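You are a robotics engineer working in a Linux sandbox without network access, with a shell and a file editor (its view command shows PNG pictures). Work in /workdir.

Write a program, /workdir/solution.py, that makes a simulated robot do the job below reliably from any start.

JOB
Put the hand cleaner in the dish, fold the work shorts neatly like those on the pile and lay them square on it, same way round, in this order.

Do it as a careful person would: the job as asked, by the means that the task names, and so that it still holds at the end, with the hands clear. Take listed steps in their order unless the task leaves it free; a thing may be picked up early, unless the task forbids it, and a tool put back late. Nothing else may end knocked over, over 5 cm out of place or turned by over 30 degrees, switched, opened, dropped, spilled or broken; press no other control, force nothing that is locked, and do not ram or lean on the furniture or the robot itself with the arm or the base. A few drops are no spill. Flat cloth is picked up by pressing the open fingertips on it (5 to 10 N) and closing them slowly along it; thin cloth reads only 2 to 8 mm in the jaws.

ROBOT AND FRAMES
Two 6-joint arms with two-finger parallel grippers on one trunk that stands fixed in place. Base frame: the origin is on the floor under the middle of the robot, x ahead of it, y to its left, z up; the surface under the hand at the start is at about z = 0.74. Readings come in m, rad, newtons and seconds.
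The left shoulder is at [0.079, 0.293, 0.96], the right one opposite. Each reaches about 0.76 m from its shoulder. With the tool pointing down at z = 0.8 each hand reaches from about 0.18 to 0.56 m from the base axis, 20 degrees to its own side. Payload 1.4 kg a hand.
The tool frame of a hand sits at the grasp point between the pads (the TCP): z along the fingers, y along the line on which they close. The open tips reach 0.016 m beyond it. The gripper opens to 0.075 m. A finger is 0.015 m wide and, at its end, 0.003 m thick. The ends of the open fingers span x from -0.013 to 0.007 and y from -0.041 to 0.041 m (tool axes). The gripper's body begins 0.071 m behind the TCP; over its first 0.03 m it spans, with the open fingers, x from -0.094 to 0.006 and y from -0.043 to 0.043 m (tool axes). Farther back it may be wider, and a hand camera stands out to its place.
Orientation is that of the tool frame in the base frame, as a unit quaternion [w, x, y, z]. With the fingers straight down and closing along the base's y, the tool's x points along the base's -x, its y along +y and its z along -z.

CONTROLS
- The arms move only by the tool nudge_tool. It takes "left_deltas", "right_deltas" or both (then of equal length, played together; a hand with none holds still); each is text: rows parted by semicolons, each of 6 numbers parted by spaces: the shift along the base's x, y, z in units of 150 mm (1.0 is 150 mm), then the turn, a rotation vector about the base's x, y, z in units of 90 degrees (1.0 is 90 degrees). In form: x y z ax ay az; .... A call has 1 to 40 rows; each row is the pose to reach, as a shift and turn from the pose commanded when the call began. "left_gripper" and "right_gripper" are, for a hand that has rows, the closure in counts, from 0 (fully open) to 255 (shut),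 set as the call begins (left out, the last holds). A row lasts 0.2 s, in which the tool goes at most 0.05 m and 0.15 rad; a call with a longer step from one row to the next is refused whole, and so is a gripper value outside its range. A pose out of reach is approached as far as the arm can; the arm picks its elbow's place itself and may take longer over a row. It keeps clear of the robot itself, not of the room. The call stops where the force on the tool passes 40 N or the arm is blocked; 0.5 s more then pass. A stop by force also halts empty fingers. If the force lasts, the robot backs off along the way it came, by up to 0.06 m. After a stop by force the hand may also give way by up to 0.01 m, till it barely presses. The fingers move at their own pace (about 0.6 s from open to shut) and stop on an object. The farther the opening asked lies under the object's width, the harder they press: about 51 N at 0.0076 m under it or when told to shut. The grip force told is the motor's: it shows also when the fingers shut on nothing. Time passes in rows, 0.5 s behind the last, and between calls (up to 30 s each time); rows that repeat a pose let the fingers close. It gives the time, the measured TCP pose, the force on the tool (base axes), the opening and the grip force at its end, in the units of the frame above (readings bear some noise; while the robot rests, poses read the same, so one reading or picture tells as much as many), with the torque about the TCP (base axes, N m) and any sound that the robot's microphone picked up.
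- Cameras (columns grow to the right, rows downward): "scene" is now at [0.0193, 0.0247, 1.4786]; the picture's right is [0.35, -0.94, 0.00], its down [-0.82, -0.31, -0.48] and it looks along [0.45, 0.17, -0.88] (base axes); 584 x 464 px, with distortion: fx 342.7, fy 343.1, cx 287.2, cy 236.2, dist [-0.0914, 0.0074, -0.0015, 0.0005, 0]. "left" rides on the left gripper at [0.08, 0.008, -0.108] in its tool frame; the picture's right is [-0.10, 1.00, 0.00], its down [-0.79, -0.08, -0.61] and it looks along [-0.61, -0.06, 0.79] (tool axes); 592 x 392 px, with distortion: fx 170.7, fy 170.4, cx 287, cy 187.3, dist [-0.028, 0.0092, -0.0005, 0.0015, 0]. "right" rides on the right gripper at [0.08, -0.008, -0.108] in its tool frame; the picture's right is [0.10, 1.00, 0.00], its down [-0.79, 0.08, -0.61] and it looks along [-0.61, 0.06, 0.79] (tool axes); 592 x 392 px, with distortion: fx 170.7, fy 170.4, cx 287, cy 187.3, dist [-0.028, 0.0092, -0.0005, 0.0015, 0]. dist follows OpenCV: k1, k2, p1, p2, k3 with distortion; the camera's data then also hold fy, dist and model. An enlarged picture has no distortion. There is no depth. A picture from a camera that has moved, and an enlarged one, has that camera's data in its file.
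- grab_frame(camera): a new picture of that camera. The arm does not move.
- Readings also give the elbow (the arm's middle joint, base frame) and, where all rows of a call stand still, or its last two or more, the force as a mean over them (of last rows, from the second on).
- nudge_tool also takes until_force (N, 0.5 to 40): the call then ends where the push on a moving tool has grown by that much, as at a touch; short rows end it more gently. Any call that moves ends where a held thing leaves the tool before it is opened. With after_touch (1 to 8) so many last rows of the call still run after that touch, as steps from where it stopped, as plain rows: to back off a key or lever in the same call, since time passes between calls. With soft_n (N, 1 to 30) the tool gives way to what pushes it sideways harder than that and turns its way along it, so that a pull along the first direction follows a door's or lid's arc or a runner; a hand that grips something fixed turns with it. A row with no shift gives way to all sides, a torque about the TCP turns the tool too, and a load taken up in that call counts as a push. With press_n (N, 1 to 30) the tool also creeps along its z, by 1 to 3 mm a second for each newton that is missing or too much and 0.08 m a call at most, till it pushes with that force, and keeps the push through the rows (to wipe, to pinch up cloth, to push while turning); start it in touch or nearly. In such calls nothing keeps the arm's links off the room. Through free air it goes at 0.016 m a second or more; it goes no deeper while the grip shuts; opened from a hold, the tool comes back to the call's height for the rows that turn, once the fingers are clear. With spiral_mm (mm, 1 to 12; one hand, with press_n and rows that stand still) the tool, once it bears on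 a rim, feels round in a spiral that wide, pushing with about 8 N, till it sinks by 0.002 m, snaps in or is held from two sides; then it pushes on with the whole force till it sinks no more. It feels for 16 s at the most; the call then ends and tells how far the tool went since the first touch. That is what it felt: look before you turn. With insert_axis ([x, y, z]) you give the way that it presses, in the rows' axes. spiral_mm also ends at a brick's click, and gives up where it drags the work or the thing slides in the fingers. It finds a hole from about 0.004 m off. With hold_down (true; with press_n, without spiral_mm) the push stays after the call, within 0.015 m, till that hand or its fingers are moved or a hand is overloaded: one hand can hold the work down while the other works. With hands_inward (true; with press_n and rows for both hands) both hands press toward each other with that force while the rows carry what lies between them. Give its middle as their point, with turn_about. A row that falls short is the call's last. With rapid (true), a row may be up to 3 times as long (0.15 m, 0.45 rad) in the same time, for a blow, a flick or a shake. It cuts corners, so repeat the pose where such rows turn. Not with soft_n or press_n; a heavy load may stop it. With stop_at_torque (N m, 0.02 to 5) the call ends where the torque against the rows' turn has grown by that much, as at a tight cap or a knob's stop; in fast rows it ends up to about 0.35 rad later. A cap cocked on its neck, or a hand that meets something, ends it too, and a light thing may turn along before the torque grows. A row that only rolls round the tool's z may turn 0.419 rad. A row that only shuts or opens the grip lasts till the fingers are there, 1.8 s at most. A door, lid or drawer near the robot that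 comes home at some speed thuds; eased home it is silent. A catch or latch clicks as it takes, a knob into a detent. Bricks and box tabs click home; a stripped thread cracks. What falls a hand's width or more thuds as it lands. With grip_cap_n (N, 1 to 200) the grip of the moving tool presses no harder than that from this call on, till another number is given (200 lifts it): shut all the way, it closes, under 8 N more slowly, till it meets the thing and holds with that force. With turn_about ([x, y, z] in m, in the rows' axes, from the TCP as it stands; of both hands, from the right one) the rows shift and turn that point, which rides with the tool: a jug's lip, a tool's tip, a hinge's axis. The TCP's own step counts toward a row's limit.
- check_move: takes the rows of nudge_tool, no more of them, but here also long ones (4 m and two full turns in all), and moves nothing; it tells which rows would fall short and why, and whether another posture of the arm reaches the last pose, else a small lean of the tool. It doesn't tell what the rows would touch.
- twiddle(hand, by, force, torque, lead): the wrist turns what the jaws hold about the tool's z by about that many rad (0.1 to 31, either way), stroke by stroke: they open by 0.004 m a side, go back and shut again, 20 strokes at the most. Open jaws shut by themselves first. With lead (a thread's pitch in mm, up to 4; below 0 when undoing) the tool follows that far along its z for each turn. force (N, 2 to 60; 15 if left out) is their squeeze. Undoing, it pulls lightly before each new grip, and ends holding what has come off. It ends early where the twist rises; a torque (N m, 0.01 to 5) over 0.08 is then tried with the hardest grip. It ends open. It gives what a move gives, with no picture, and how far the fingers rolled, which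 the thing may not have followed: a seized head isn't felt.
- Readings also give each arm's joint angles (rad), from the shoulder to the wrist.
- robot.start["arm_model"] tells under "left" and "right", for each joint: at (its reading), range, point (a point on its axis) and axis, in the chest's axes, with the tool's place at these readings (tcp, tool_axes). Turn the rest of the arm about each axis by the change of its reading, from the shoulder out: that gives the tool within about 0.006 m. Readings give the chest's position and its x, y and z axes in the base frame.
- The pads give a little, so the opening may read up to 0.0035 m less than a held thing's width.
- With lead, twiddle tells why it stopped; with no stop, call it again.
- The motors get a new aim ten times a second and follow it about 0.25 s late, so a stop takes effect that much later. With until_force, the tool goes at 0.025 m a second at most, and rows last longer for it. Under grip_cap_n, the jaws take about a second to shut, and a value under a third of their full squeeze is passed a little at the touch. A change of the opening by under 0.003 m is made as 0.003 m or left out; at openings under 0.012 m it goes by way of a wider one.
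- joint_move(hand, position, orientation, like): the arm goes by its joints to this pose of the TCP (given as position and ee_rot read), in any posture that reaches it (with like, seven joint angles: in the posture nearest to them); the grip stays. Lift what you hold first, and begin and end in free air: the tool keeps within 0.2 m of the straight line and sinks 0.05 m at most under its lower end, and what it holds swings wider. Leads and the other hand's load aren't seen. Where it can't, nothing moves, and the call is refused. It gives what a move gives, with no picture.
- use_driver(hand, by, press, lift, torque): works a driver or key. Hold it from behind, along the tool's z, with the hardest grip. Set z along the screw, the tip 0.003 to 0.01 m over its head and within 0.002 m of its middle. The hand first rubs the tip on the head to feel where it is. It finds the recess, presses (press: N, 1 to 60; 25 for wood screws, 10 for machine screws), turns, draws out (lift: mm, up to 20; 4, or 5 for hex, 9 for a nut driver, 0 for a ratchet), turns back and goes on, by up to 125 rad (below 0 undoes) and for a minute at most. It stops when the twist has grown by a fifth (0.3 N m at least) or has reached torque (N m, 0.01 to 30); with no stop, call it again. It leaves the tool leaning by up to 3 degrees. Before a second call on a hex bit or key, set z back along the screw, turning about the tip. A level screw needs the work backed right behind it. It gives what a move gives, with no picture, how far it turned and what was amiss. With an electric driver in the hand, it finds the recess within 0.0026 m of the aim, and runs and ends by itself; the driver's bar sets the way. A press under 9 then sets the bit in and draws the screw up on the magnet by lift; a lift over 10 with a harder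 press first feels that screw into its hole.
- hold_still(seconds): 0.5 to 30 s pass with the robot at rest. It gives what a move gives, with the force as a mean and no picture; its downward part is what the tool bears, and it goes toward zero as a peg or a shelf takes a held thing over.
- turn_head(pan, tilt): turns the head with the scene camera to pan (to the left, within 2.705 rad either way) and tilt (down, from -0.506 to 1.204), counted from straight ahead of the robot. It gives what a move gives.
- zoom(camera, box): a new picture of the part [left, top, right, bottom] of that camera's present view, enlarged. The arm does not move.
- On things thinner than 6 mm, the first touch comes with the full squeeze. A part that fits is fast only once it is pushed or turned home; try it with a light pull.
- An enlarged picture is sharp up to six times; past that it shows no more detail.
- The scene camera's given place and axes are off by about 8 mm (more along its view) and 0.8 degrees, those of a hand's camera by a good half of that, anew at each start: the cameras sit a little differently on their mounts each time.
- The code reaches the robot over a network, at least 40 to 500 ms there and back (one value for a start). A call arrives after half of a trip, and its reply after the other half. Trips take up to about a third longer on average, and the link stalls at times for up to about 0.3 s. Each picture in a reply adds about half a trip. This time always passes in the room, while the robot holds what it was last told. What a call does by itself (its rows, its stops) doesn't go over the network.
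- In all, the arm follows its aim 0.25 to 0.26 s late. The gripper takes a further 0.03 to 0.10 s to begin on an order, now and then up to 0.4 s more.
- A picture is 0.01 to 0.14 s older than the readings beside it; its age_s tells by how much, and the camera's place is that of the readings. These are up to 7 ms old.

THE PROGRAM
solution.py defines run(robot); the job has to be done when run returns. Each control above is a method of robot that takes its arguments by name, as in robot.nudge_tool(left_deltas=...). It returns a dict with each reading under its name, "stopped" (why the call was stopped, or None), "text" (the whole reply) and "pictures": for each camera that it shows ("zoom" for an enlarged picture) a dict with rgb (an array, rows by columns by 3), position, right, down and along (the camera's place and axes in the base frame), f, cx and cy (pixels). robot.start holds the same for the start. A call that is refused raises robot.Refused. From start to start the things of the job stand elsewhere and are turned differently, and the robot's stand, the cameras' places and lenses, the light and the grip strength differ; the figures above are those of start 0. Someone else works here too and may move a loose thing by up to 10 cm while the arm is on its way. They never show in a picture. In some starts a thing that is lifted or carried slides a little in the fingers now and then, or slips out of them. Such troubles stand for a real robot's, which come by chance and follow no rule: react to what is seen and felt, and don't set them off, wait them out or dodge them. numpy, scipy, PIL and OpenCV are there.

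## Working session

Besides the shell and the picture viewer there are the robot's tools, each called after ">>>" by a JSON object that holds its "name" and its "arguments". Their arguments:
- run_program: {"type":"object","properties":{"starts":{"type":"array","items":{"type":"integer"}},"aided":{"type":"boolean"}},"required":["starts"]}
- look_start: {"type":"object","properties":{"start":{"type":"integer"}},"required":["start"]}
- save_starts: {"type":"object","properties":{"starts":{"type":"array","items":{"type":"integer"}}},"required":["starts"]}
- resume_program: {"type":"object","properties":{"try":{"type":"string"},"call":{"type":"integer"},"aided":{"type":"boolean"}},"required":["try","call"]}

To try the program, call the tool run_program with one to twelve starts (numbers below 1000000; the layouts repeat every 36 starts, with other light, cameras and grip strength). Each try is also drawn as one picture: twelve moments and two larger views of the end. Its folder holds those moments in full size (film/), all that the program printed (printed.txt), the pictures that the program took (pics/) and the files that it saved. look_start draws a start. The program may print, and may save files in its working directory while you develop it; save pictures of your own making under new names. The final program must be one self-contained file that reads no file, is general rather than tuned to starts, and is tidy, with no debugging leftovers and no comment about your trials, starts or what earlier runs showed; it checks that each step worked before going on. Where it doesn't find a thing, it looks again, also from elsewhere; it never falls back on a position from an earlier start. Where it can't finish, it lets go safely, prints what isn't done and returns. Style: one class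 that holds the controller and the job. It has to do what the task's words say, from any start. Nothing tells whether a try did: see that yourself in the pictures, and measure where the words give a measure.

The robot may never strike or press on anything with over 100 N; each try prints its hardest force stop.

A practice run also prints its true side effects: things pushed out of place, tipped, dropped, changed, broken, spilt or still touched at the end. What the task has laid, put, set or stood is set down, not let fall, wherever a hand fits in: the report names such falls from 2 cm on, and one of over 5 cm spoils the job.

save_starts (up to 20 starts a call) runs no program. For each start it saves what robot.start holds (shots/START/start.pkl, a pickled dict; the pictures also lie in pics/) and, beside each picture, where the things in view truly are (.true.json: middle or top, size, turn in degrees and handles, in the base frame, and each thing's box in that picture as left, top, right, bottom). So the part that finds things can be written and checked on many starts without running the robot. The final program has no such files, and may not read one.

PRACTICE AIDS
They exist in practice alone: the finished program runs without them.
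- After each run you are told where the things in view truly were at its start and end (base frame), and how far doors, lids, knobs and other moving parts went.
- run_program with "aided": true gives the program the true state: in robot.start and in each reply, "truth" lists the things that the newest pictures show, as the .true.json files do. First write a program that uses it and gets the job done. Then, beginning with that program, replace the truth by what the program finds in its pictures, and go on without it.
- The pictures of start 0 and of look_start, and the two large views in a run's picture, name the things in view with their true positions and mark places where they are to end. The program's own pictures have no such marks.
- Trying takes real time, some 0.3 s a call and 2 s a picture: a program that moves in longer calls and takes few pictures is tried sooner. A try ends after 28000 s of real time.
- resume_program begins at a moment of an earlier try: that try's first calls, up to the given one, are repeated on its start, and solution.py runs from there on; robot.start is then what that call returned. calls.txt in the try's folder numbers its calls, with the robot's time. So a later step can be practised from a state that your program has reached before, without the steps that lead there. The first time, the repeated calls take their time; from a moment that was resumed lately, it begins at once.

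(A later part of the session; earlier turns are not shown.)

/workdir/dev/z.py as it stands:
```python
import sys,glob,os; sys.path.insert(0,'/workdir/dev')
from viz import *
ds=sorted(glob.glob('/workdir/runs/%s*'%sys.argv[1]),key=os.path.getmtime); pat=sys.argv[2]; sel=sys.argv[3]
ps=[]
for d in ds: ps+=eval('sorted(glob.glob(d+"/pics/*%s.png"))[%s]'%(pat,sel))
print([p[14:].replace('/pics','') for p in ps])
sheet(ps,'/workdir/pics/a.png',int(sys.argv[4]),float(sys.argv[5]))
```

>>> {"name": "run_program", "arguments": {"starts": [7,31,17,4,34,25], "aided": true}}

```text
start 7: the program ran to its end; ended at 36 s after 20 calls; force stops 0; side effects: none; picture: runs/025_start7/film.png
truly, at the start (base frame, m): hand cleaner middle [0.321, -0.297, 0.798], turned -94.0 degrees; dish top [0.625, -0.252, 0.744], turned -127.0 degrees; blue work shorts middle [0.418, 0.19, 0.743], its own corners (two of the hem, then the upper outer ends) [[0.164, 0.494, 0.746], [0.197, -0.139, 0.746], [0.67, 0.004, 0.747], [0.649, 0.397, 0.751]], the middle of its top edge [0.66, 0.202, 0.742], 100% lying open; folded blue shorts middle [0.322, -0.341, 0.764], turned -93.0 degrees; folded blue shorts middle [0.302, -0.339, 0.748], turned -95.0 degrees; dish middle [0.625, -0.252, 0.75], turned -127.0 degrees
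truly, at the end (base frame, m): hand cleaner middle [0.321, -0.297, 0.798], turned -94.0 degrees; dish top [0.625, -0.252, 0.744], turned -127.0 degrees; blue work shorts middle [0.413, 0.06, 0.745], its own corners (two of the hem, then the upper outer ends) [[0.19, -0.09, 0.777], [0.191, -0.142, 0.743], [0.661, 0.01, 0.745], [0.65, 0.033, 0.759]], the middle of its top edge [0.644, 0.208, 0.745], 53% lying open
variant (0.055, 0.02, 0.028) True
   locate left True [-3.  -1.  -1.6] [  0 -10   1] 0.98 260 shift [  0 -10   1]
shut   t19 l uv[ 54 284] z744 ax[-0.01 -0.   -1.  ] F[ 0  0 11] op3.1 g16
again  t20 l uv[ 54 284] z744 ax[-0.01 -0.   -1.  ] F[-2 -2 11] op2.2 g58
laid   t28 l uv[  34 -273] z772 ax[-0.11  0.21 -0.97] F[-2  6  1] op2.2 g58
crease [15. 14. 13.] [0.175 0.175 4.937]
   cloth [[-3, -268, 37], [-5, -320, 3], [472, -190, 5], [462, -167, 19], [464, 8, 5]] 0.777 0.53
saved f0 t35.5

start 31: the program ran to its end; ended at 31 s after 19 calls; force stops 0; side effects: none; picture: runs/025_start31/film.png
truly, at the start (base frame, m): hand cleaner middle [0.326, -0.234, 0.798], turned -95.0 degrees; dish top [0.62, -0.064, 0.744], turned -123.0 degrees; blue work shorts middle [0.421, 0.344, 0.743], its own corners (two of the hem, then the upper outer ends) [[0.154, 0.637, 0.746], [0.214, 0.006, 0.746], [0.68, 0.169, 0.747], [0.643, 0.56, 0.751]], the middle of its top edge [0.662, 0.367, 0.742], 100% lying open; folded blue shorts middle [0.326, -0.278, 0.764], turned -94.0 degrees; folded blue shorts middle [0.306, -0.274, 0.748], turned -96.0 degrees; dish middle [0.62, -0.064, 0.75], turned -123.0 degrees
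truly, at the end (base frame, m): hand cleaner middle [0.326, -0.234, 0.798], turned -95.0 degrees; dish top [0.62, -0.064, 0.744], turned -123.0 degrees; blue work shorts middle [0.425, 0.207, 0.747], its own corners (two of the hem, then the upper outer ends) [[0.21, 0.021, 0.763], [0.214, 0.006, 0.742], [0.673, 0.175, 0.744], [0.661, 0.176, 0.758]], the middle of its top edge [0.651, 0.364, 0.758], 50% lying open
variant (0.055, 0.02, 0.08) True
   locate left True [-3.  -0.5 -2.4] [14 -9  0] 0.91 254 shift [14 -9  0]
shut   t16 l uv[ 53 287] z744 ax[-0.01 -0.   -1.  ] F[ 0 -2 11] op3.7 g60
laid   t24 l uv[  33 -273] z776 ax[-0.2   0.47 -0.86] F[-1  3  1] op3.4 g59
crease [ 9.  2. -8.] [0.183 0.326 7.9  ]
   cloth [[-1, -302, 23], [2, -317, 2], [474, -190, 4], [462, -188, 18], [469, 0, 18]] 0.772 0.5
saved f0 t30.1

start 17: the program ran to its end; ended at 33 s after 20 calls; force stops 0; side effects: none; picture: runs/025_start17/film.png
truly, at the start (base frame, m): hand cleaner middle [0.374, -0.354, 0.798], turned -91.0 degrees; dish top [0.623, -0.23, 0.744], turned -93.0 degrees; blue work shorts middle [0.468, 0.14, 0.743], its own corners (two of the hem, then the upper outer ends) [[0.214, 0.444, 0.746], [0.247, -0.189, 0.746], [0.72, -0.046, 0.747], [0.699, 0.347, 0.751]], the middle of its top edge [0.71, 0.152, 0.742], 100% lying open; folded blue shorts middle [0.378, -0.398, 0.764], turned -90.0 degrees; folded blue shorts middle [0.358, -0.4, 0.748], turned -92.0 degrees
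truly, at the end (base frame, m): hand cleaner middle [0.374, -0.354, 0.798], turned -91.0 degrees; dish top [0.623, -0.23, 0.744], turned -93.0 degrees; blue work shorts middle [0.463, -0.015, 0.745], its own corners (two of the hem, then the upper outer ends) [[0.227, -0.201, 0.76], [0.246, -0.192, 0.742], [0.714, -0.039, 0.744], [0.696, -0.085, 0.75]], the middle of its top edge [0.698, 0.11, 0.765], 54% lying open; folded blue shorts middle [0.378, -0.398, 0.764], turned -90.0 degrees
variant (0.05, 0.025, 0.08) True
   locate left True [ 0.5 -1.5  1.7] [10  9  0] 1.00 223 shift [10  9  0]
shut   t16 l uv[ 50 285] z741 ax[-0.   -0.01 -1.  ] F[ 2  0 12] op3.6 g59
laid   t25 l uv[  24 -272] z780 ax[ 0.15  0.13 -0.98] F[-2  4  1] op3.5 g59
crease [ 8. 14. 21.] [0.243 0.121 1.281]
   cloth [[-19, -328, 20], [0, -320, 2], [475, -189, 4], [455, -235, 10], [466, -40, 25]] 0.765 0.54
saved f0 t32.9

start 4: the program ran to its end; ended at 36 s after 19 calls; force stops 0; side effects: none; picture: runs/025_start4/film.png
truly, at the start (base frame, m): hand cleaner middle [0.424, -0.208, 0.798], turned -90.0 degrees; dish top [0.695, -0.129, 0.744], turned -79.0 degrees; blue work shorts middle [0.515, 0.355, 0.743], its own corners (two of the hem, then the upper outer ends) [[0.259, 0.657, 0.746], [0.297, 0.024, 0.746], [0.768, 0.171, 0.747], [0.744, 0.563, 0.751]], the middle of its top edge [0.757, 0.369, 0.742], 100% lying open; folded blue shorts middle [0.428, -0.252, 0.764], turned -89.0 degrees; folded blue shorts middle [0.409, -0.255, 0.748], turned -92.0 degrees; dish middle [0.695, -0.129, 0.75], turned -79.0 degrees
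truly, at the end (base frame, m): hand cleaner middle [0.424, -0.208, 0.798], turned -90.0 degrees; dish top [0.695, -0.129, 0.744], turned -79.0 degrees; blue work shorts middle [0.511, 0.209, 0.745], its own corners (two of the hem, then the upper outer ends) [[0.286, 0.023, 0.763], [0.283, 0.023, 0.742], [0.756, 0.167, 0.743], [0.752, 0.167, 0.757]], the middle of its top edge [0.743, 0.356, 0.757], 51% lying open; folded blue shorts middle [0.428, -0.252, 0.764], turned -89.0 degrees
variant (0.05, 0.025, 0.028) True
   locate left True [-0.  -1.5 -1.2] [-7 11  1] 1.00 290 shift [-7 11  1]
shut   t18 l uv[ 50 284] z743 ax[-0.02  0.   -1.  ] F[-2 -3  9] op3.6 g52
laid   t27 l uv[  27 -271] z760 ax[-0.04  0.51 -0.86] F[ 6 -6 -2] op3.6 g54
crease [ 4.  2. -0.] [0.26  0.346 3.639]
   cloth [[-10, -317, 23], [-13, -317, 2], [468, -200, 3], [464, -199, 17], [465, -10, 17]] 0.766 0.51
saved f0 t34.2

start 34: the program ran to its end; ended at 33 s after 18 calls; force stops 0; side effects: none; picture: runs/025_start34/film.png
truly, at the start (base frame, m): hand cleaner middle [0.321, -0.247, 0.798], turned -91.0 degrees; dish top [0.647, -0.164, 0.744], turned -91.0 degrees; blue work shorts middle [0.443, 0.31, 0.743], its own corners (two of the hem, then the upper outer ends) [[0.159, 0.586, 0.747], [0.258, -0.041, 0.746], [0.713, 0.151, 0.747], [0.651, 0.539, 0.751]], the middle of its top edge [0.682, 0.347, 0.742], 100% lying open; folded blue shorts middle [0.324, -0.291, 0.764], turned -90.0 degrees; folded blue shorts middle [0.305, -0.293, 0.748], turned -93.0 degrees
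truly, at the end (base frame, m): hand cleaner middle [0.321, -0.247, 0.798], turned -91.0 degrees; dish top [0.647, -0.164, 0.744], turned -91.0 degrees; blue work shorts middle [0.449, 0.149, 0.745], its own corners (two of the hem, then the upper outer ends) [[0.231, -0.061, 0.759], [0.249, -0.05, 0.742], [0.701, 0.15, 0.745], [0.689, 0.108, 0.749]], the middle of its top edge [0.668, 0.301, 0.765], 54% lying open
variant (0.05, 0.04, 0.028) True
   locate left True [ 2.1 -2.   1.2] [11  3  0] 0.95 254 shift [11  3  0]
shut   t17 l uv[ 49 286] z743 ax[-0.01 -0.01 -1.  ] F[ 2  0 12] op3.6 g57
laid   t26 l uv[  16 -275] z770 ax[-0.09  0.46 -0.88] F[-3  5  2] op3.6 g57
crease [-12. -14. -17.] [0.22  0.268 9.055]
   cloth [[-28, -333, 19], [-9, -325, 2], [468, -196, 5], [450, -235, 9], [459, -41, 25]] 0.765 0.54
saved f0 t32.4

start 25: the program ran to its end; ended at 36 s after 20 calls; force stops 0; side effects: none; picture: runs/025_start25/film.png
truly, at the start (base frame, m): hand cleaner middle [0.41, -0.282, 0.798], turned -88.0 degrees; dish top [0.719, -0.133, 0.744], turned -68.0 degrees; blue work shorts middle [0.518, 0.19, 0.743], its own corners (two of the hem, then the upper outer ends) [[0.264, 0.494, 0.746], [0.297, -0.139, 0.746], [0.77, 0.004, 0.747], [0.749, 0.396, 0.751]], the middle of its top edge [0.76, 0.202, 0.742], 100% lying open; folded blue shorts middle [0.416, -0.326, 0.764], turned -86.0 degrees; folded blue shorts middle [0.397, -0.327, 0.748], turned -89.0 degrees
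truly, at the end (base frame, m): hand cleaner middle [0.41, -0.282, 0.798], turned -88.0 degrees; dish top [0.719, -0.133, 0.744], turned -68.0 degrees; blue work shorts middle [0.499, 0.028, 0.746], its own corners (two of the hem, then the upper outer ends) [[0.27, -0.147, 0.772], [0.284, -0.161, 0.742], [0.752, 0.0, 0.744], [0.731, -0.017, 0.752]], the middle of its top edge [0.727, 0.172, 0.766], 51% lying open; folded blue shorts middle [0.416, -0.326, 0.764], turned -86.0 degrees
variant (0.05, 0.04, 0.08) True
   locate left True [ 2.  -0.9 -0. ] [-14   6   0] 1.00 286 shift [-14   6   0]
shut   t18 l uv[ 53 285] z742 ax[-0.   -0.01 -1.  ] F[-2 -2 11] op3.7 g50
laid   t28 l uv[   9 -275] z782 ax[ 0.11  0.24 -0.96] F[-4  8  0] op3.4 g50
crease [-3. -1.  2.] [0.238 0.156 4.252]
   cloth [[-26, -324, 32], [-12, -338, 2], [463, -199, 4], [441, -215, 12], [446, -26, 26]] 0.772 0.51
saved f0 t34.9
```

```bash
cd /workdir; python dev/z.py 025 zoom -1: 3 0.6
```

```text
['025_start31/023_zoom.png', '025_start17/025_zoom.png', '025_start25/025_zoom.png', '025_start7/024_zoom.png', '025_start34/022_zoom.png', '025_start4/023_zoom.png']
```

View /workdir/pics/a.png

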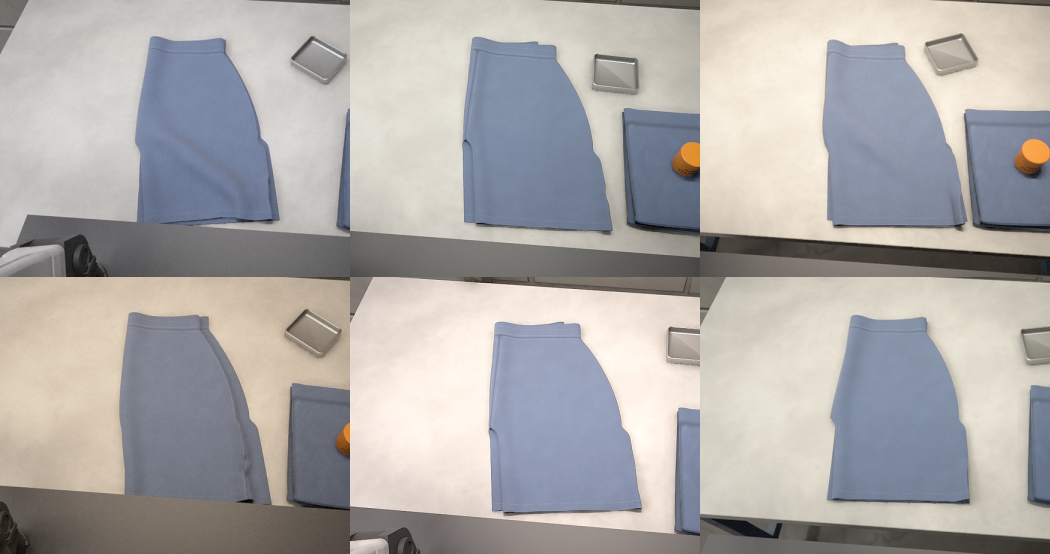

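```bash
cd /workdir; ls; ls src dev; cat src/1_core.py
```

```text
__pycache__
dev
pics
runs
shots
solution.py
src
start0
dev:
base.py
build.sh
c1.py
cal.pkl
e1.py
e2.py
expbase.py
k2.py
kin.py
last.py
off.py
s.py
t1.py
t2.py
t3.py
v1.py
v2.py
v3.py
v4.py
v5.py
viz.py
z.py

src:
1_core.py
2_vision.py
3_cloth.py
"""Put the hand cleaner in the dish, then fold the work shorts and lay them on the pile."""
import re

import cv2
import numpy as np
from scipy import ndimage, optimize
from scipy.spatial.transform import Rotation

HANDS = ("left", "right")
UP = np.array([0.0, 0.0, 1.0])
JOINTS = [0, 1, 3, 4, 5, 6]     # the entries of the joint readings that move
TIP = 0.016                     # from the TCP to the fingertips
WIDE = 0.075                    # the widest opening

TABLE = 0.74
CLOTH_TOP = TABLE + 0.004
PILE_TOP = TABLE + 0.032
DISH_FLOOR = TABLE + 0.004
DISH_SIZE = 0.11
JAR_RADIUS, JAR_HEIGHT = 0.027, 0.052

# The left half of the flat shorts: (from the hem, from the centre line), crotch first.
HALF = np.array([[191, 0], [179, 12], [158, 18], [0, 35], [0, 317], [167, 303], [192, 287], [248, 281],
                 [300, 267], [348, 249], [398, 226], [445, 200], [485, 197], [481, 150], [481, 0]]) / 1000
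OUTLINE = np.r_[HALF, HALF[-2:0:-1] * [1, -1]]
LENGTH = 0.481
FOLDED_LENGTH, FOLDED_WIDTH = 0.272, 0.317
FOLD_ROLL = 0.012               # the width that the round of the lengthwise fold takes up
HOLDS = 0.001                   # the least opening of fingers that hold cloth

# Top views of the table: the x of each row and the y of each column.
CELL = 0.002
GRID = np.dstack(np.meshgrid(np.arange(0.08, 0.96, CELL), np.arange(-0.70, 0.82, CELL), indexing="ij"))


class Job:
    """Controller and job. A pose is (fingertip place, tool axes); a frame is (x, y, yaw) on the table."""

    def __init__(self, robot):
        self.robot = robot
        self.state = robot.start
        self.arms = {hand: self.read_arm(robot.start, hand) for hand in HANDS}
        self.shift = {hand: np.zeros(3) for hand in HANDS}      # true fingertip place less the one read
        self.skew = {hand: np.eye(3) for hand in HANDS}         # true tool axes in those read
        self.mount = {hand: None for hand in HANDS}             # error of the hand camera's place, tool axes
        self.head_error = np.zeros(6)                           # turn and shift of the scene camera
        self.scene = self.shorts = self.pile = None
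        self.landmarks = []

    # ---------------------------------------------------------------- geometry

    @staticmethod
    def turn(vector):
        return cv2.Rodrigues(np.array(vector, float))[0]

    @staticmethod
    def between(first, second):
        """The rotation vector that takes the first axes to the second."""
        return Rotation.from_matrix(second @ first.T).as_rotvec()

    @staticmethod
    def attitude(heading, pitch=0.0, lean=0.0):
        """Tool axes from degrees: fingers down, closing across the heading, then pitched along it and leant left."""
        return Rotation.from_euler("ZXY", [heading, lean, -pitch], degrees=True).as_matrix() @ np.diag([-1.0, 1, -1])

    @staticmethod
    def along(heading):
        return np.array([np.cos(np.radians(heading)), np.sin(np.radians(heading)), 0.0])

    def spot(self, frame, u, v, z):
        """The place that lies u along and v to the left in a frame."""
        return np.array([frame[0], frame[1], z]) + u * self.along(frame[2]) + v * self.along(frame[2] + 90)

    def local(self, frame, points):
        """The (u, v) of places in a frame."""
        axes = np.array([self.along(frame[2])[:2], self.along(frame[2] + 90)[:2]])
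        return (points[..., :2] - frame[:2]) @ axes.T

    def bearing(self, hand, place):
        """Direction in degrees and distance of a place from an arm's base."""
        x, y = place[:2] - self.arms[hand]["point"][0, :2]
        return np.degrees(np.arctan2(y, x)), np.hypot(x, y)

    # -------------------------------------------------------------- kinematics

    @staticmethod
    def read_arm(start, hand):
        model, chest = start["arm_model"][hand], np.array(start["chest position"])
        arm = {key: np.array(model[key])[JOINTS] for key in ("at", "range", "point", "axis")}
        arm["point"] += chest
        arm["axis"] /= np.linalg.norm(arm["axis"], axis=1)[:, None]
        arm["range"] += [0.09, -0.09]
        arm["range"][2, 1] = 2.75       # the elbow stays short of stretched
        arm["axes"] = Rotation.from_matrix(np.array(model["tool_axes"]).T).as_matrix()
        arm["tip"] = np.array(model["tcp"]) + chest + TIP * arm["axes"][:, 2]
        return arm

    def forward(self, hand, joints):
        """Fingertip place, tool axes and Jacobian at these joint angles."""
        arm = self.arms[hand]
        turn, shift, points, axes = np.eye(3), np.zeros(3), [], []
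        for point, axis, change in zip(arm["point"], arm["axis"], joints - arm["at"]):
            points.append(turn @ point + shift)
            axes.append(turn @ axis)
            step = self.turn(axis * change)
            shift = shift + turn @ (point - step @ point)
            turn = turn @ step
        tip = turn @ arm["tip"] + shift
        return tip, turn @ arm["axes"], np.c_[np.cross(axes, tip - points), axes].T

    def nearest(self, hand, pose, joints):
        """The pose in reach that keeps the fingertips' place and gives up as little of the attitude as it can."""
        low, high = self.arms[hand]["range"].T
        weight = np.repeat([50.0, 1.0], 3)
        joints = np.clip(joints, low, high)
        for _ in range(60):
            tip, axes, jacobian = self.forward(hand, joints)
            error = weight * np.r_[pose[0] - tip, self.between(axes, pose[1])]
            jacobian, free = weight[:, None] * jacobian, np.ones(6, bool)
            while True:
                used = jacobian * free
                step = np.linalg.solve(used.T @ used + 0.02 * np.eye(6), used.T @ error)
                barred = (joints <= low) & (step < 0) | (joints >= high) & (step > 0)
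                if not barred.any():
                    break
                free &= ~barred
            if np.abs(step).max() < 3e-4:
                break
            joints = np.clip(joints + step * min(1.0, 0.15 / np.abs(step).max()), low, high)
        return (tip, axes), joints

    # ------------------------------------------------------------------ motion

    def read_pose(self, hand):
        w, x, y, z = self.state[hand + "_ee_rot"]
        axes = Rotation.from_quat([x, y, z, w]).as_matrix()
        return np.array(self.state[hand + "_position"]) + TIP * axes[:, 2], axes

    def pose(self, hand):
        """Where the hand is believed to be: its readings with what its camera last showed of their error."""
        tip, axes = self.read_pose(hand)
        return tip + self.shift[hand], axes @ self.skew[hand]

    def opening(self, hand):
        return self.state[hand + "_opening"]

    def subdivide(self, paths, step, angle):
        """Paths of equal length, from their second pose on, in steps no longer than these."""
        rows = {hand: [] for hand in paths}
        for legs in zip(*(zip(path, path[1:]) for path in paths.values())):
            turns = [self.between(a[1], b[1]) for a, b in legs]
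            lengths = [np.linalg.norm(b[0] - a[0]) / step for a, b in legs]
            count = int(max(lengths + [np.linalg.norm(turn) / angle for turn in turns])) + 1
            for hand, (a, b), turn in zip(paths, legs, turns):
                rows[hand] += [(a[0] + t * (b[0] - a[0]), self.turn(t * turn) @ a[1])
                               for t in np.arange(1, count + 1) / count]
        return rows

    def feasible(self, hand, path):
        joints = np.array(self.state[hand + "_joint angles"])[JOINTS]
        poses = []
        for pose in path:
            pose, joints = self.nearest(hand, pose, joints)
            poses.append(pose)
        return poses

    def send(self, rows, opening=None, **options):
        """One call. Rows count from the pose that is read, so the arm's present sag is carried along."""
        for hand, poses in rows.items():
            start, start_axes = self.read_pose(hand)
            deltas = [np.r_[(tip - start - TIP * (axes - start_axes)[:, 2]) / 0.15,
                            self.between(start_axes, axes) / (np.pi / 2)] for tip, axes in poses]
            options[hand + "_deltas"] = "; ".join(" ".join("%.5f" % v for v in row) for row in deltas)
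            if opening is not None:
                options[hand + "_gripper"] = int(255 * (1 - opening / WIDE))
        self.state = self.robot.nudge_tool(**options)

    def move(self, goals, speed=0.22, opening=None):
        """Take the hands together through their poses (one, or a list), at m/s. True if they came through."""
        paths = {}
        for hand, goal in goals.items():
            poses = goal if isinstance(goal, list) else [goal]
            paths[hand] = [self.read_pose(hand)] + [(tip - self.shift[hand], axes @ self.skew[hand].T)
                                                    for tip, axes in poses]
        step = 0.2 * speed
        paths = {hand: self.feasible(hand, path) for hand, path in self.subdivide(paths, step, 0.14).items()}
        for _ in range(6):
            rows = self.subdivide({hand: [self.read_pose(hand)] + path for hand, path in paths.items()}, 0.047, 0.147)
            self.send({hand: poses[:40] for hand, poses in rows.items()}, opening)
            if self.state["stopped"]:
                return False
            short = re.search(r"out of reach.*?row (\d+)", self.state["text"])
            paths = {hand: poses[int(short.group(1)) if short else 40:] for hand, poses in rows.items()}
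            if not all(paths.values()):
                return not short
        return False

    def miss(self, hand, goal):
        """How far the hand is from the nearest pose in reach; a turn counts as the way of a point 0.12 m off."""
        goal = self.feasible(hand, [(goal[0] - self.shift[hand], goal[1] @ self.skew[hand].T)])[0]
        tip, axes = self.read_pose(hand)
        return max(np.linalg.norm(goal[0] - tip), 0.12 * np.linalg.norm(self.between(axes, goal[1])))

    def settle(self, goals, within=0.003):
        """Work off what friction and sag leave between the hands and their poses."""
        for _ in range(4):
            goals = {hand: goal for hand, goal in goals.items() if self.miss(hand, goal) > within}
            if not goals or not self.move(goals, 0.1):
                break

    def stay(self, hands, rows, opening=None, **options):
        self.send({hand: [self.read_pose(hand)] * rows for hand in hands}, opening, **options)

    def rise(self, hands, height, speed=0.15, opening=None):
        return self.move({hand: (self.pose(hand)[0] + height * UP, self.pose(hand)[1]) for hand in hands},
                         speed, opening)

    def park(self, hands=HANDS):
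        """Lift the hands out of the scene camera's way."""
        goals = {}
        for hand in hands:
            side = 1 if hand == "left" else -1
            tip, axes = self.pose(hand)
            if tip[2] < 1.12 or side * tip[1] < 0.3:
                first = np.array([np.clip(tip[0], 0.33, 0.55), tip[1], max(tip[2], 0.88)])
                goals[hand] = [(first, axes), (np.array([0.38, 0.31 * side, 1.02]), self.attitude(0, 30)),
                               (np.array([0.40, 0.35 * side, 1.2]), self.attitude(8 * side, 70))]
        if goals:
            self.move(goals)
```

```bash
cd /workdir; cat src/2_vision.py
```

```text
    # ------------------------------------------------------------------ vision

    def prepare(self, picture):
        """A picture with its blueness (tint, 0 on what is grey) and brightness."""
        view = {key: np.array(value) if isinstance(value, list) else value for key, value in picture.items()}
        smooth = cv2.GaussianBlur(view["rgb"].astype(np.float32), (0, 0), 0.6)
        tint, light = np.log((smooth[..., 2] + 10) / (smooth[..., 0] + 10)), smooth.mean(2)
        grey = tint[(light > min(100, np.percentile(light, 70))) & (tint < 0.06)]
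        view.update(tint=tint - (np.median(grey) if grey.size else 0), light=light)
        return view

    @staticmethod
    def moved(view, turn, shift, about):
        axes = {key: turn @ view[key] for key in ("right", "down", "along")}
        return dict(view, position=about + shift + turn @ (view["position"] - about), **axes)

    @staticmethod
    def lens(view):
        return np.array([[view["f"], 0, view["cx"]], [0, view["fy"], view["cy"]], [0, 0, 1]]), view["dist"]

    @staticmethod
    def project(view, points):
        offset = points - view["position"]
        depth = np.maximum(offset @ view["along"], 1e-3)
        x, y = (np.clip(offset @ view[axis] / depth, -2.4, 2.4) for axis in ("right", "down"))
        k1, k2, p1, p2, k3 = view["dist"]
        r = x * x + y * y
        gain = 1 + r * (k1 + r * (k2 + r * k3))
        return np.stack([view["cx"] + view["f"] * (x * gain + 2 * p1 * x * y + p2 * (r + 2 * x * x)),
                         view["cy"] + view["fy"] * (y * gain + 2 * p2 * x * y + p1 * (r + 2 * y * y))], -1)

    def rays(self, view, pixels):
        flat = cv2.undistortPoints(np.array(pixels, float).reshape(-1, 1, 2), *self.lens(view))[:, 0]
        return flat[:, :1] * view["right"] + flat[:, 1:] * view["down"] + view["along"]

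    @staticmethod
    def land(origin, rays, z):
        return origin + rays * (z - origin[2]) / np.minimum(rays[:, 2:], -1e-3)

    def top_view(self, view, image, z):
        pixels = self.project(view, np.dstack([GRID, np.full(GRID.shape[:2], z)])).astype(np.float32)
        return cv2.remap(image.astype(np.float32), pixels[..., 0], pixels[..., 1], cv2.INTER_LINEAR)

    @staticmethod
    def lookup(field, points):
        cells = np.moveaxis((points[..., :2] - GRID[0, 0]) / CELL, -1, 0)
        return ndimage.map_coordinates(field, cells, order=1, mode="nearest")

    @staticmethod
    def distances(mask):
        """The distance from a mask's rim, negative within it."""
        outside, inside = ndimage.distance_transform_edt(~mask), ndimage.distance_transform_edt(mask)
        return CELL * np.where(mask, 0.5 - inside, outside - 0.5)

    @staticmethod
    def off_polygon(polygon, points):
        """The distance from a clockwise polygon, negative within it."""
        sides, offsets = np.roll(polygon, -1, 0) - polygon, points[:, None] - polygon
        share = np.clip((offsets * sides).sum(-1) / (sides * sides).sum(-1), 0, 1)
        gaps = np.linalg.norm(offsets - share[..., None] * sides, axis=-1)
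        side, each = gaps.argmin(1), np.arange(len(points))
        cross = sides[side, 0] * offsets[each, side, 1] - sides[side, 1] * offsets[each, side, 0]
        return gaps[each, side] * np.sign(cross)

    @staticmethod
    def blobs(mask, least):
        """The connected parts of a mask, largest first."""
        labels, _ = ndimage.label(mask)
        sizes = np.bincount(labels.ravel())
        return [labels == k for k in np.argsort(-sizes) if k and sizes[k] >= least]

    @staticmethod
    def blue(view):
        return ndimage.binary_opening((view["tint"] > 0.18) & (view["light"] > 30), iterations=2)

    def cloth_edges(self, view):
        """Rays to where blue cloth ends against the bright table."""
        level = view["tint"] - 0.17
        bright = ndimage.maximum_filter(np.where(level < -0.08, view["light"], 0), 5)
        wanted = ndimage.binary_dilation(self.blue(view), iterations=2) & (bright > 0.55 * np.percentile(bright, 95))
        pixels = []
        for down, right in ((0, 1), (1, 0)):
            here, there = level[:-1, :-1], np.roll(level, (-down, -right), (0, 1))[:-1, :-1]
            row, column = np.nonzero((here * there < 0) & wanted[:-1, :-1])
            share = here[row, column] / (here - there)[row, column]
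            pixels.append(np.c_[column + share * right, row + share * down])
        pixels = np.concatenate(pixels)
        return self.rays(view, pixels) if len(pixels) else np.zeros((0, 3))

    def look(self):
        """A new, corrected picture of the scene camera."""
        view = self.prepare(self.robot.grab_frame(camera="scene")["pictures"]["scene"])
        self.scene = self.moved(view, self.turn(self.head_error[:3]), self.head_error[3:], view["position"])
        return self.scene

    def find_flat_shorts(self):
        """Fit the shorts' outline; its known shape also shows the error of the scene camera's tilt and height."""
        view = self.scene
        parts = self.blobs(self.top_view(view, self.blue(view), CLOTH_TOP) > 0.5, 0.15 / CELL ** 2)
        if not parts:
            return False
        rays = self.cloth_edges(view)
        rays = rays[self.lookup(self.distances(parts[0]), self.land(view["position"], rays, CLOTH_TOP)) < 0.01][::3]

        def misses(x):
            points = self.land(view["position"] + x[3:6], rays @ self.turn(x[:3]).T, CLOTH_TOP)
            return self.off_polygon(OUTLINE, self.local(x[6:9], points)) - x[9]

        centre = GRID[parts[0]].mean(0)
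        x = min((np.r_[np.zeros(6), centre - 0.22 * self.along(yaw)[:2], yaw, 0] for yaw in range(-180, 180, 10)),
                key=lambda guess: np.minimum(np.abs(misses(guess)), 0.05).sum())
        for noise in (0.02, 0.002):
            x = optimize.least_squares(
                lambda x: np.r_[np.arcsinh(misses(x) / noise), x[:3] / 0.014, x[3:6] / 0.009, x[9] / 0.0005],
                x, x_scale=[0.01] * 8 + [1, 0.001]).x
        if np.percentile(np.abs(misses(x)), 70) > 0.003:
            return False
        self.shorts = x[6:9]
        self.head_error += x[:6]
        self.scene = self.moved(view, self.turn(x[:3]), x[3:6], view["position"])
        return True

    def find_pile(self):
        """The frame of the pile's top garment: its near left corner, and the way to its waistband."""
        cloth = self.blue(self.scene) | (self.scene["tint"] < -0.5)
        low, high = (self.top_view(self.scene, cloth, z) > 0.5 for z in (CLOTH_TOP, PILE_TOP))
        flat = self.local(self.shorts, GRID)
        flat = (flat[..., 0] > -0.02) & (np.abs(flat[..., 1]) < self.half_width(flat[..., 0]) + 0.008)
        parts = [part for part in self.blobs(low & high & ~flat, 0.04 / CELL ** 2) if part.sum() < 0.11 / CELL ** 2]
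        if not parts:
            return False
        footprint = parts[0]
        columns = np.nonzero(footprint.any(0))[0]
        columns = columns[int(0.5 * len(columns)):int(0.9 * len(columns))]
        far = GRID[len(GRID) - 1 - footprint[::-1, columns].argmax(0), columns]
        yaw = -np.degrees(np.arctan(np.polyfit(far[:, 1], far[:, 0], 1)[0]))
        frame = np.r_[far.mean(0), yaw]
        u, v = self.local(frame, GRID[footprint]).T
        self.pile = np.r_[self.spot(frame, -FOLDED_LENGTH + 0.004, v[np.abs(u + 0.1) < 0.05].max(), 0)[:2], yaw]
        self.pile_mask = footprint
        return True

    @staticmethod
    def half_width(u):
        return np.interp(u, HALF[4:-2, 0], HALF[4:-2, 1])

    def find_dish(self):
        """The middle of the dish: a grey patch of its size, darker than the table all round it."""
        light, tint = (self.top_view(self.scene, self.scene[key], TABLE + 0.01) for key in ("light", "tint"))
        coloured = ndimage.binary_dilation(tint > 0.15, iterations=3)
        table = ndimage.grey_closing(ndimage.uniform_filter(light, 3), size=(int(0.16 / CELL),) * 2)
        dark = ndimage.binary_closing(((light < 0.84 * table) | (tint < -0.5)) & ~coloured, iterations=2)
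        dark = ndimage.binary_opening(ndimage.binary_fill_holes(dark), iterations=3)
        found = []
        for part in self.blobs(dark, 0.006 / CELL ** 2):
            middle, size, _ = cv2.minAreaRect(GRID[part].astype(np.float32))
            error = np.abs(np.array(size) - DISH_SIZE).max()
            if error < 0.025 and table[part].mean() > 0.6 * np.percentile(light, 90):
                found.append((error, *middle, DISH_FLOOR))
        return np.array(min(found)[1:]) if found else None

    def find_jar(self, view, z, slack):
        """The foot of the hand cleaner, from its orange outline; its height is z, give or take slack."""
        parts = self.blobs(ndimage.binary_opening((view["tint"] < -0.55) & (view["rgb"][..., 0] > 50)), 60)
        parts = [part for part in parts[:4] if np.percentile(view["tint"][part], 25) < -1.0]
        if not parts:
            return None
        pixels = np.argwhere(parts[0])[:, ::-1]
        ring = np.array([self.along(angle) for angle in range(0, 360, 15)])
        rims = np.r_[JAR_RADIUS * ring, JAR_RADIUS * ring + JAR_HEIGHT * UP]
        extents = (pixels @ ring[:, :2].T).max(0) + 0.3
        ray = self.rays(view, pixels.mean(0))[0]
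        guess = view["position"] + ray * view["f"] * 0.055 / np.sqrt(len(pixels)) - JAR_HEIGHT / 2 * UP
        return optimize.least_squares(
            lambda foot: np.r_[np.arcsinh((self.project(view, foot + rims) @ ring[:, :2].T).max(0) - extents),
                               3 * (foot[2] - z) / slack], guess, x_scale=0.01).x

    def fit_mount(self, hand, view):
        """Learn the error of a hand camera's place from where it shows the open fingertips."""
        tip, axes = self.read_pose(hand)
        ends = np.array([tip + axes @ [0.007, side * (self.opening(hand) / 2 + 0.0025), 0] for side in (-1, 1)])
        dark = (np.abs(view["tint"] + 0.1) < 0.3) & (view["light"] < 0.55 * np.percentile(view["light"], 92))
        seen = []
        for u, v in self.project(view, ends).round().astype(int):
            window = ndimage.binary_opening(dark[v - 20:v + 31, u - 20:u + 21], np.ones((2, 2)))
            fingers = [part for part in self.blobs(window, 30) if part[-1].any() and not part[0].any()]
            if not fingers:
                return
            row, column = np.nonzero(fingers[0])
            seen.append([column[row <= row.min() + 2].mean() + u - 20, row.min() + v - 20.5])
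        fit = optimize.least_squares(lambda x: np.r_[(self.project(view, ends - axes @ x) - seen).ravel(), x / 0.005],
                                     np.zeros(3), x_scale=0.01)
        if fit.cost < 8:
            self.mount[hand] = fit.x

    def peer(self, hand):
        """A new picture of a hand's camera, placed where that hand is believed to be."""
        view = self.prepare(self.robot.grab_frame(camera=hand)["pictures"][hand])
        if self.mount[hand] is None and self.opening(hand) > 0.07:
            self.fit_mount(hand, view)
        tip, axes = self.read_pose(hand)
        if self.mount[hand] is not None:
            view["position"] = view["position"] + axes @ self.mount[hand]
        return self.moved(view, axes @ self.skew[hand] @ axes.T, self.shift[hand], tip)

    def map_cloth(self, thickness):
        """Note the outlines of the pile and of the shorts, as thick as given, for the hands to find their way by."""
        blue = self.blue(self.scene)
        levels = (CLOTH_TOP, CLOTH_TOP + thickness)
        shorts = np.all([self.top_view(self.scene, blue, z) > 0.5 for z in levels], 0)
        shorts &= ~ndimage.binary_dilation(self.pile_mask, iterations=8)
        self.shorts_mask = (self.blobs(shorts, 1) or [shorts])[0]
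        self.landmarks = [(self.distances(self.shorts_mask), levels),
                          (self.distances(self.pile_mask), (CLOTH_TOP, PILE_TOP - 0.004))]
        light = self.top_view(self.scene, np.where(blue, 255, self.scene["light"]), CLOTH_TOP)
        self.hidden = ndimage.binary_dilation((light < 0.5 * np.percentile(light[light < 250], 90))
                                              & (GRID[..., 0] < 0.24), iterations=8).astype(float)

    def locate(self, hand, view=None):
        """Find where a hand truly is, by laying the cloth's edges in its picture on those of the scene camera."""
        view = view or self.peer(hand)
        tip, axes = self.pose(hand)
        lever, rays = view["position"] - tip, self.cloth_edges(view)
        points = self.land(view["position"], rays, CLOTH_TOP)
        ranges = np.linalg.norm(points - view["position"], axis=1)
        keep = np.nonzero((ranges < 0.55) & (self.lookup(self.hidden, points) < 0.5))[0]
        if len(keep) < 60:
            return False
        keep = keep[::1 + len(keep) // 300]
        rays, noise = rays[keep], 0.001 + 0.005 * ranges[keep] ** 2 / (view["position"][2] - TABLE)

        def misses(x):
            turn = self.turn(x[:3])
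            origin, turned = tip + x[3:] + turn @ lever, rays @ turn.T
            return np.min([self.lookup(field, self.land(origin, turned, z))
                           for field, levels in self.landmarks for z in levels], 0) / noise

        def cost(x, blur):
            lost = misses(x) / blur
            return np.r_[0.3 * np.sign(lost) * np.sqrt(np.log1p(lost ** 2)), x[:3] / 0.06, x[3:5] / 0.015,
                         (x[5] + self.shift[hand][2]) / 0.004]

        fits = []
        for roll, pitch in ((0, 0), (0.07, 0), (-0.07, 0), (0, 0.07), (0, -0.07)):
            x = np.r_[roll, pitch, np.zeros(4)]
            for blur in (8, 3, 1):
                x = optimize.least_squares(cost, x, args=(blur,), x_scale=[0.05] * 3 + [0.01] * 3, max_nfev=25).x
            fits.append((np.mean(np.abs(misses(x)) < 2), x))
            if fits[-1][0] > 0.92:
                break
        share, x = min(fits, key=lambda fit: np.sum(cost(fit[1], 1) ** 2))
        self.fit_report = (x, share, len(rays))
        if share < 0.7:
            return False
        self.shift[hand] = self.shift[hand] + x[3:]
        self.skew[hand] = self.read_pose(hand)[1].T @ self.turn(x[:3]) @ axes
        return True
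```

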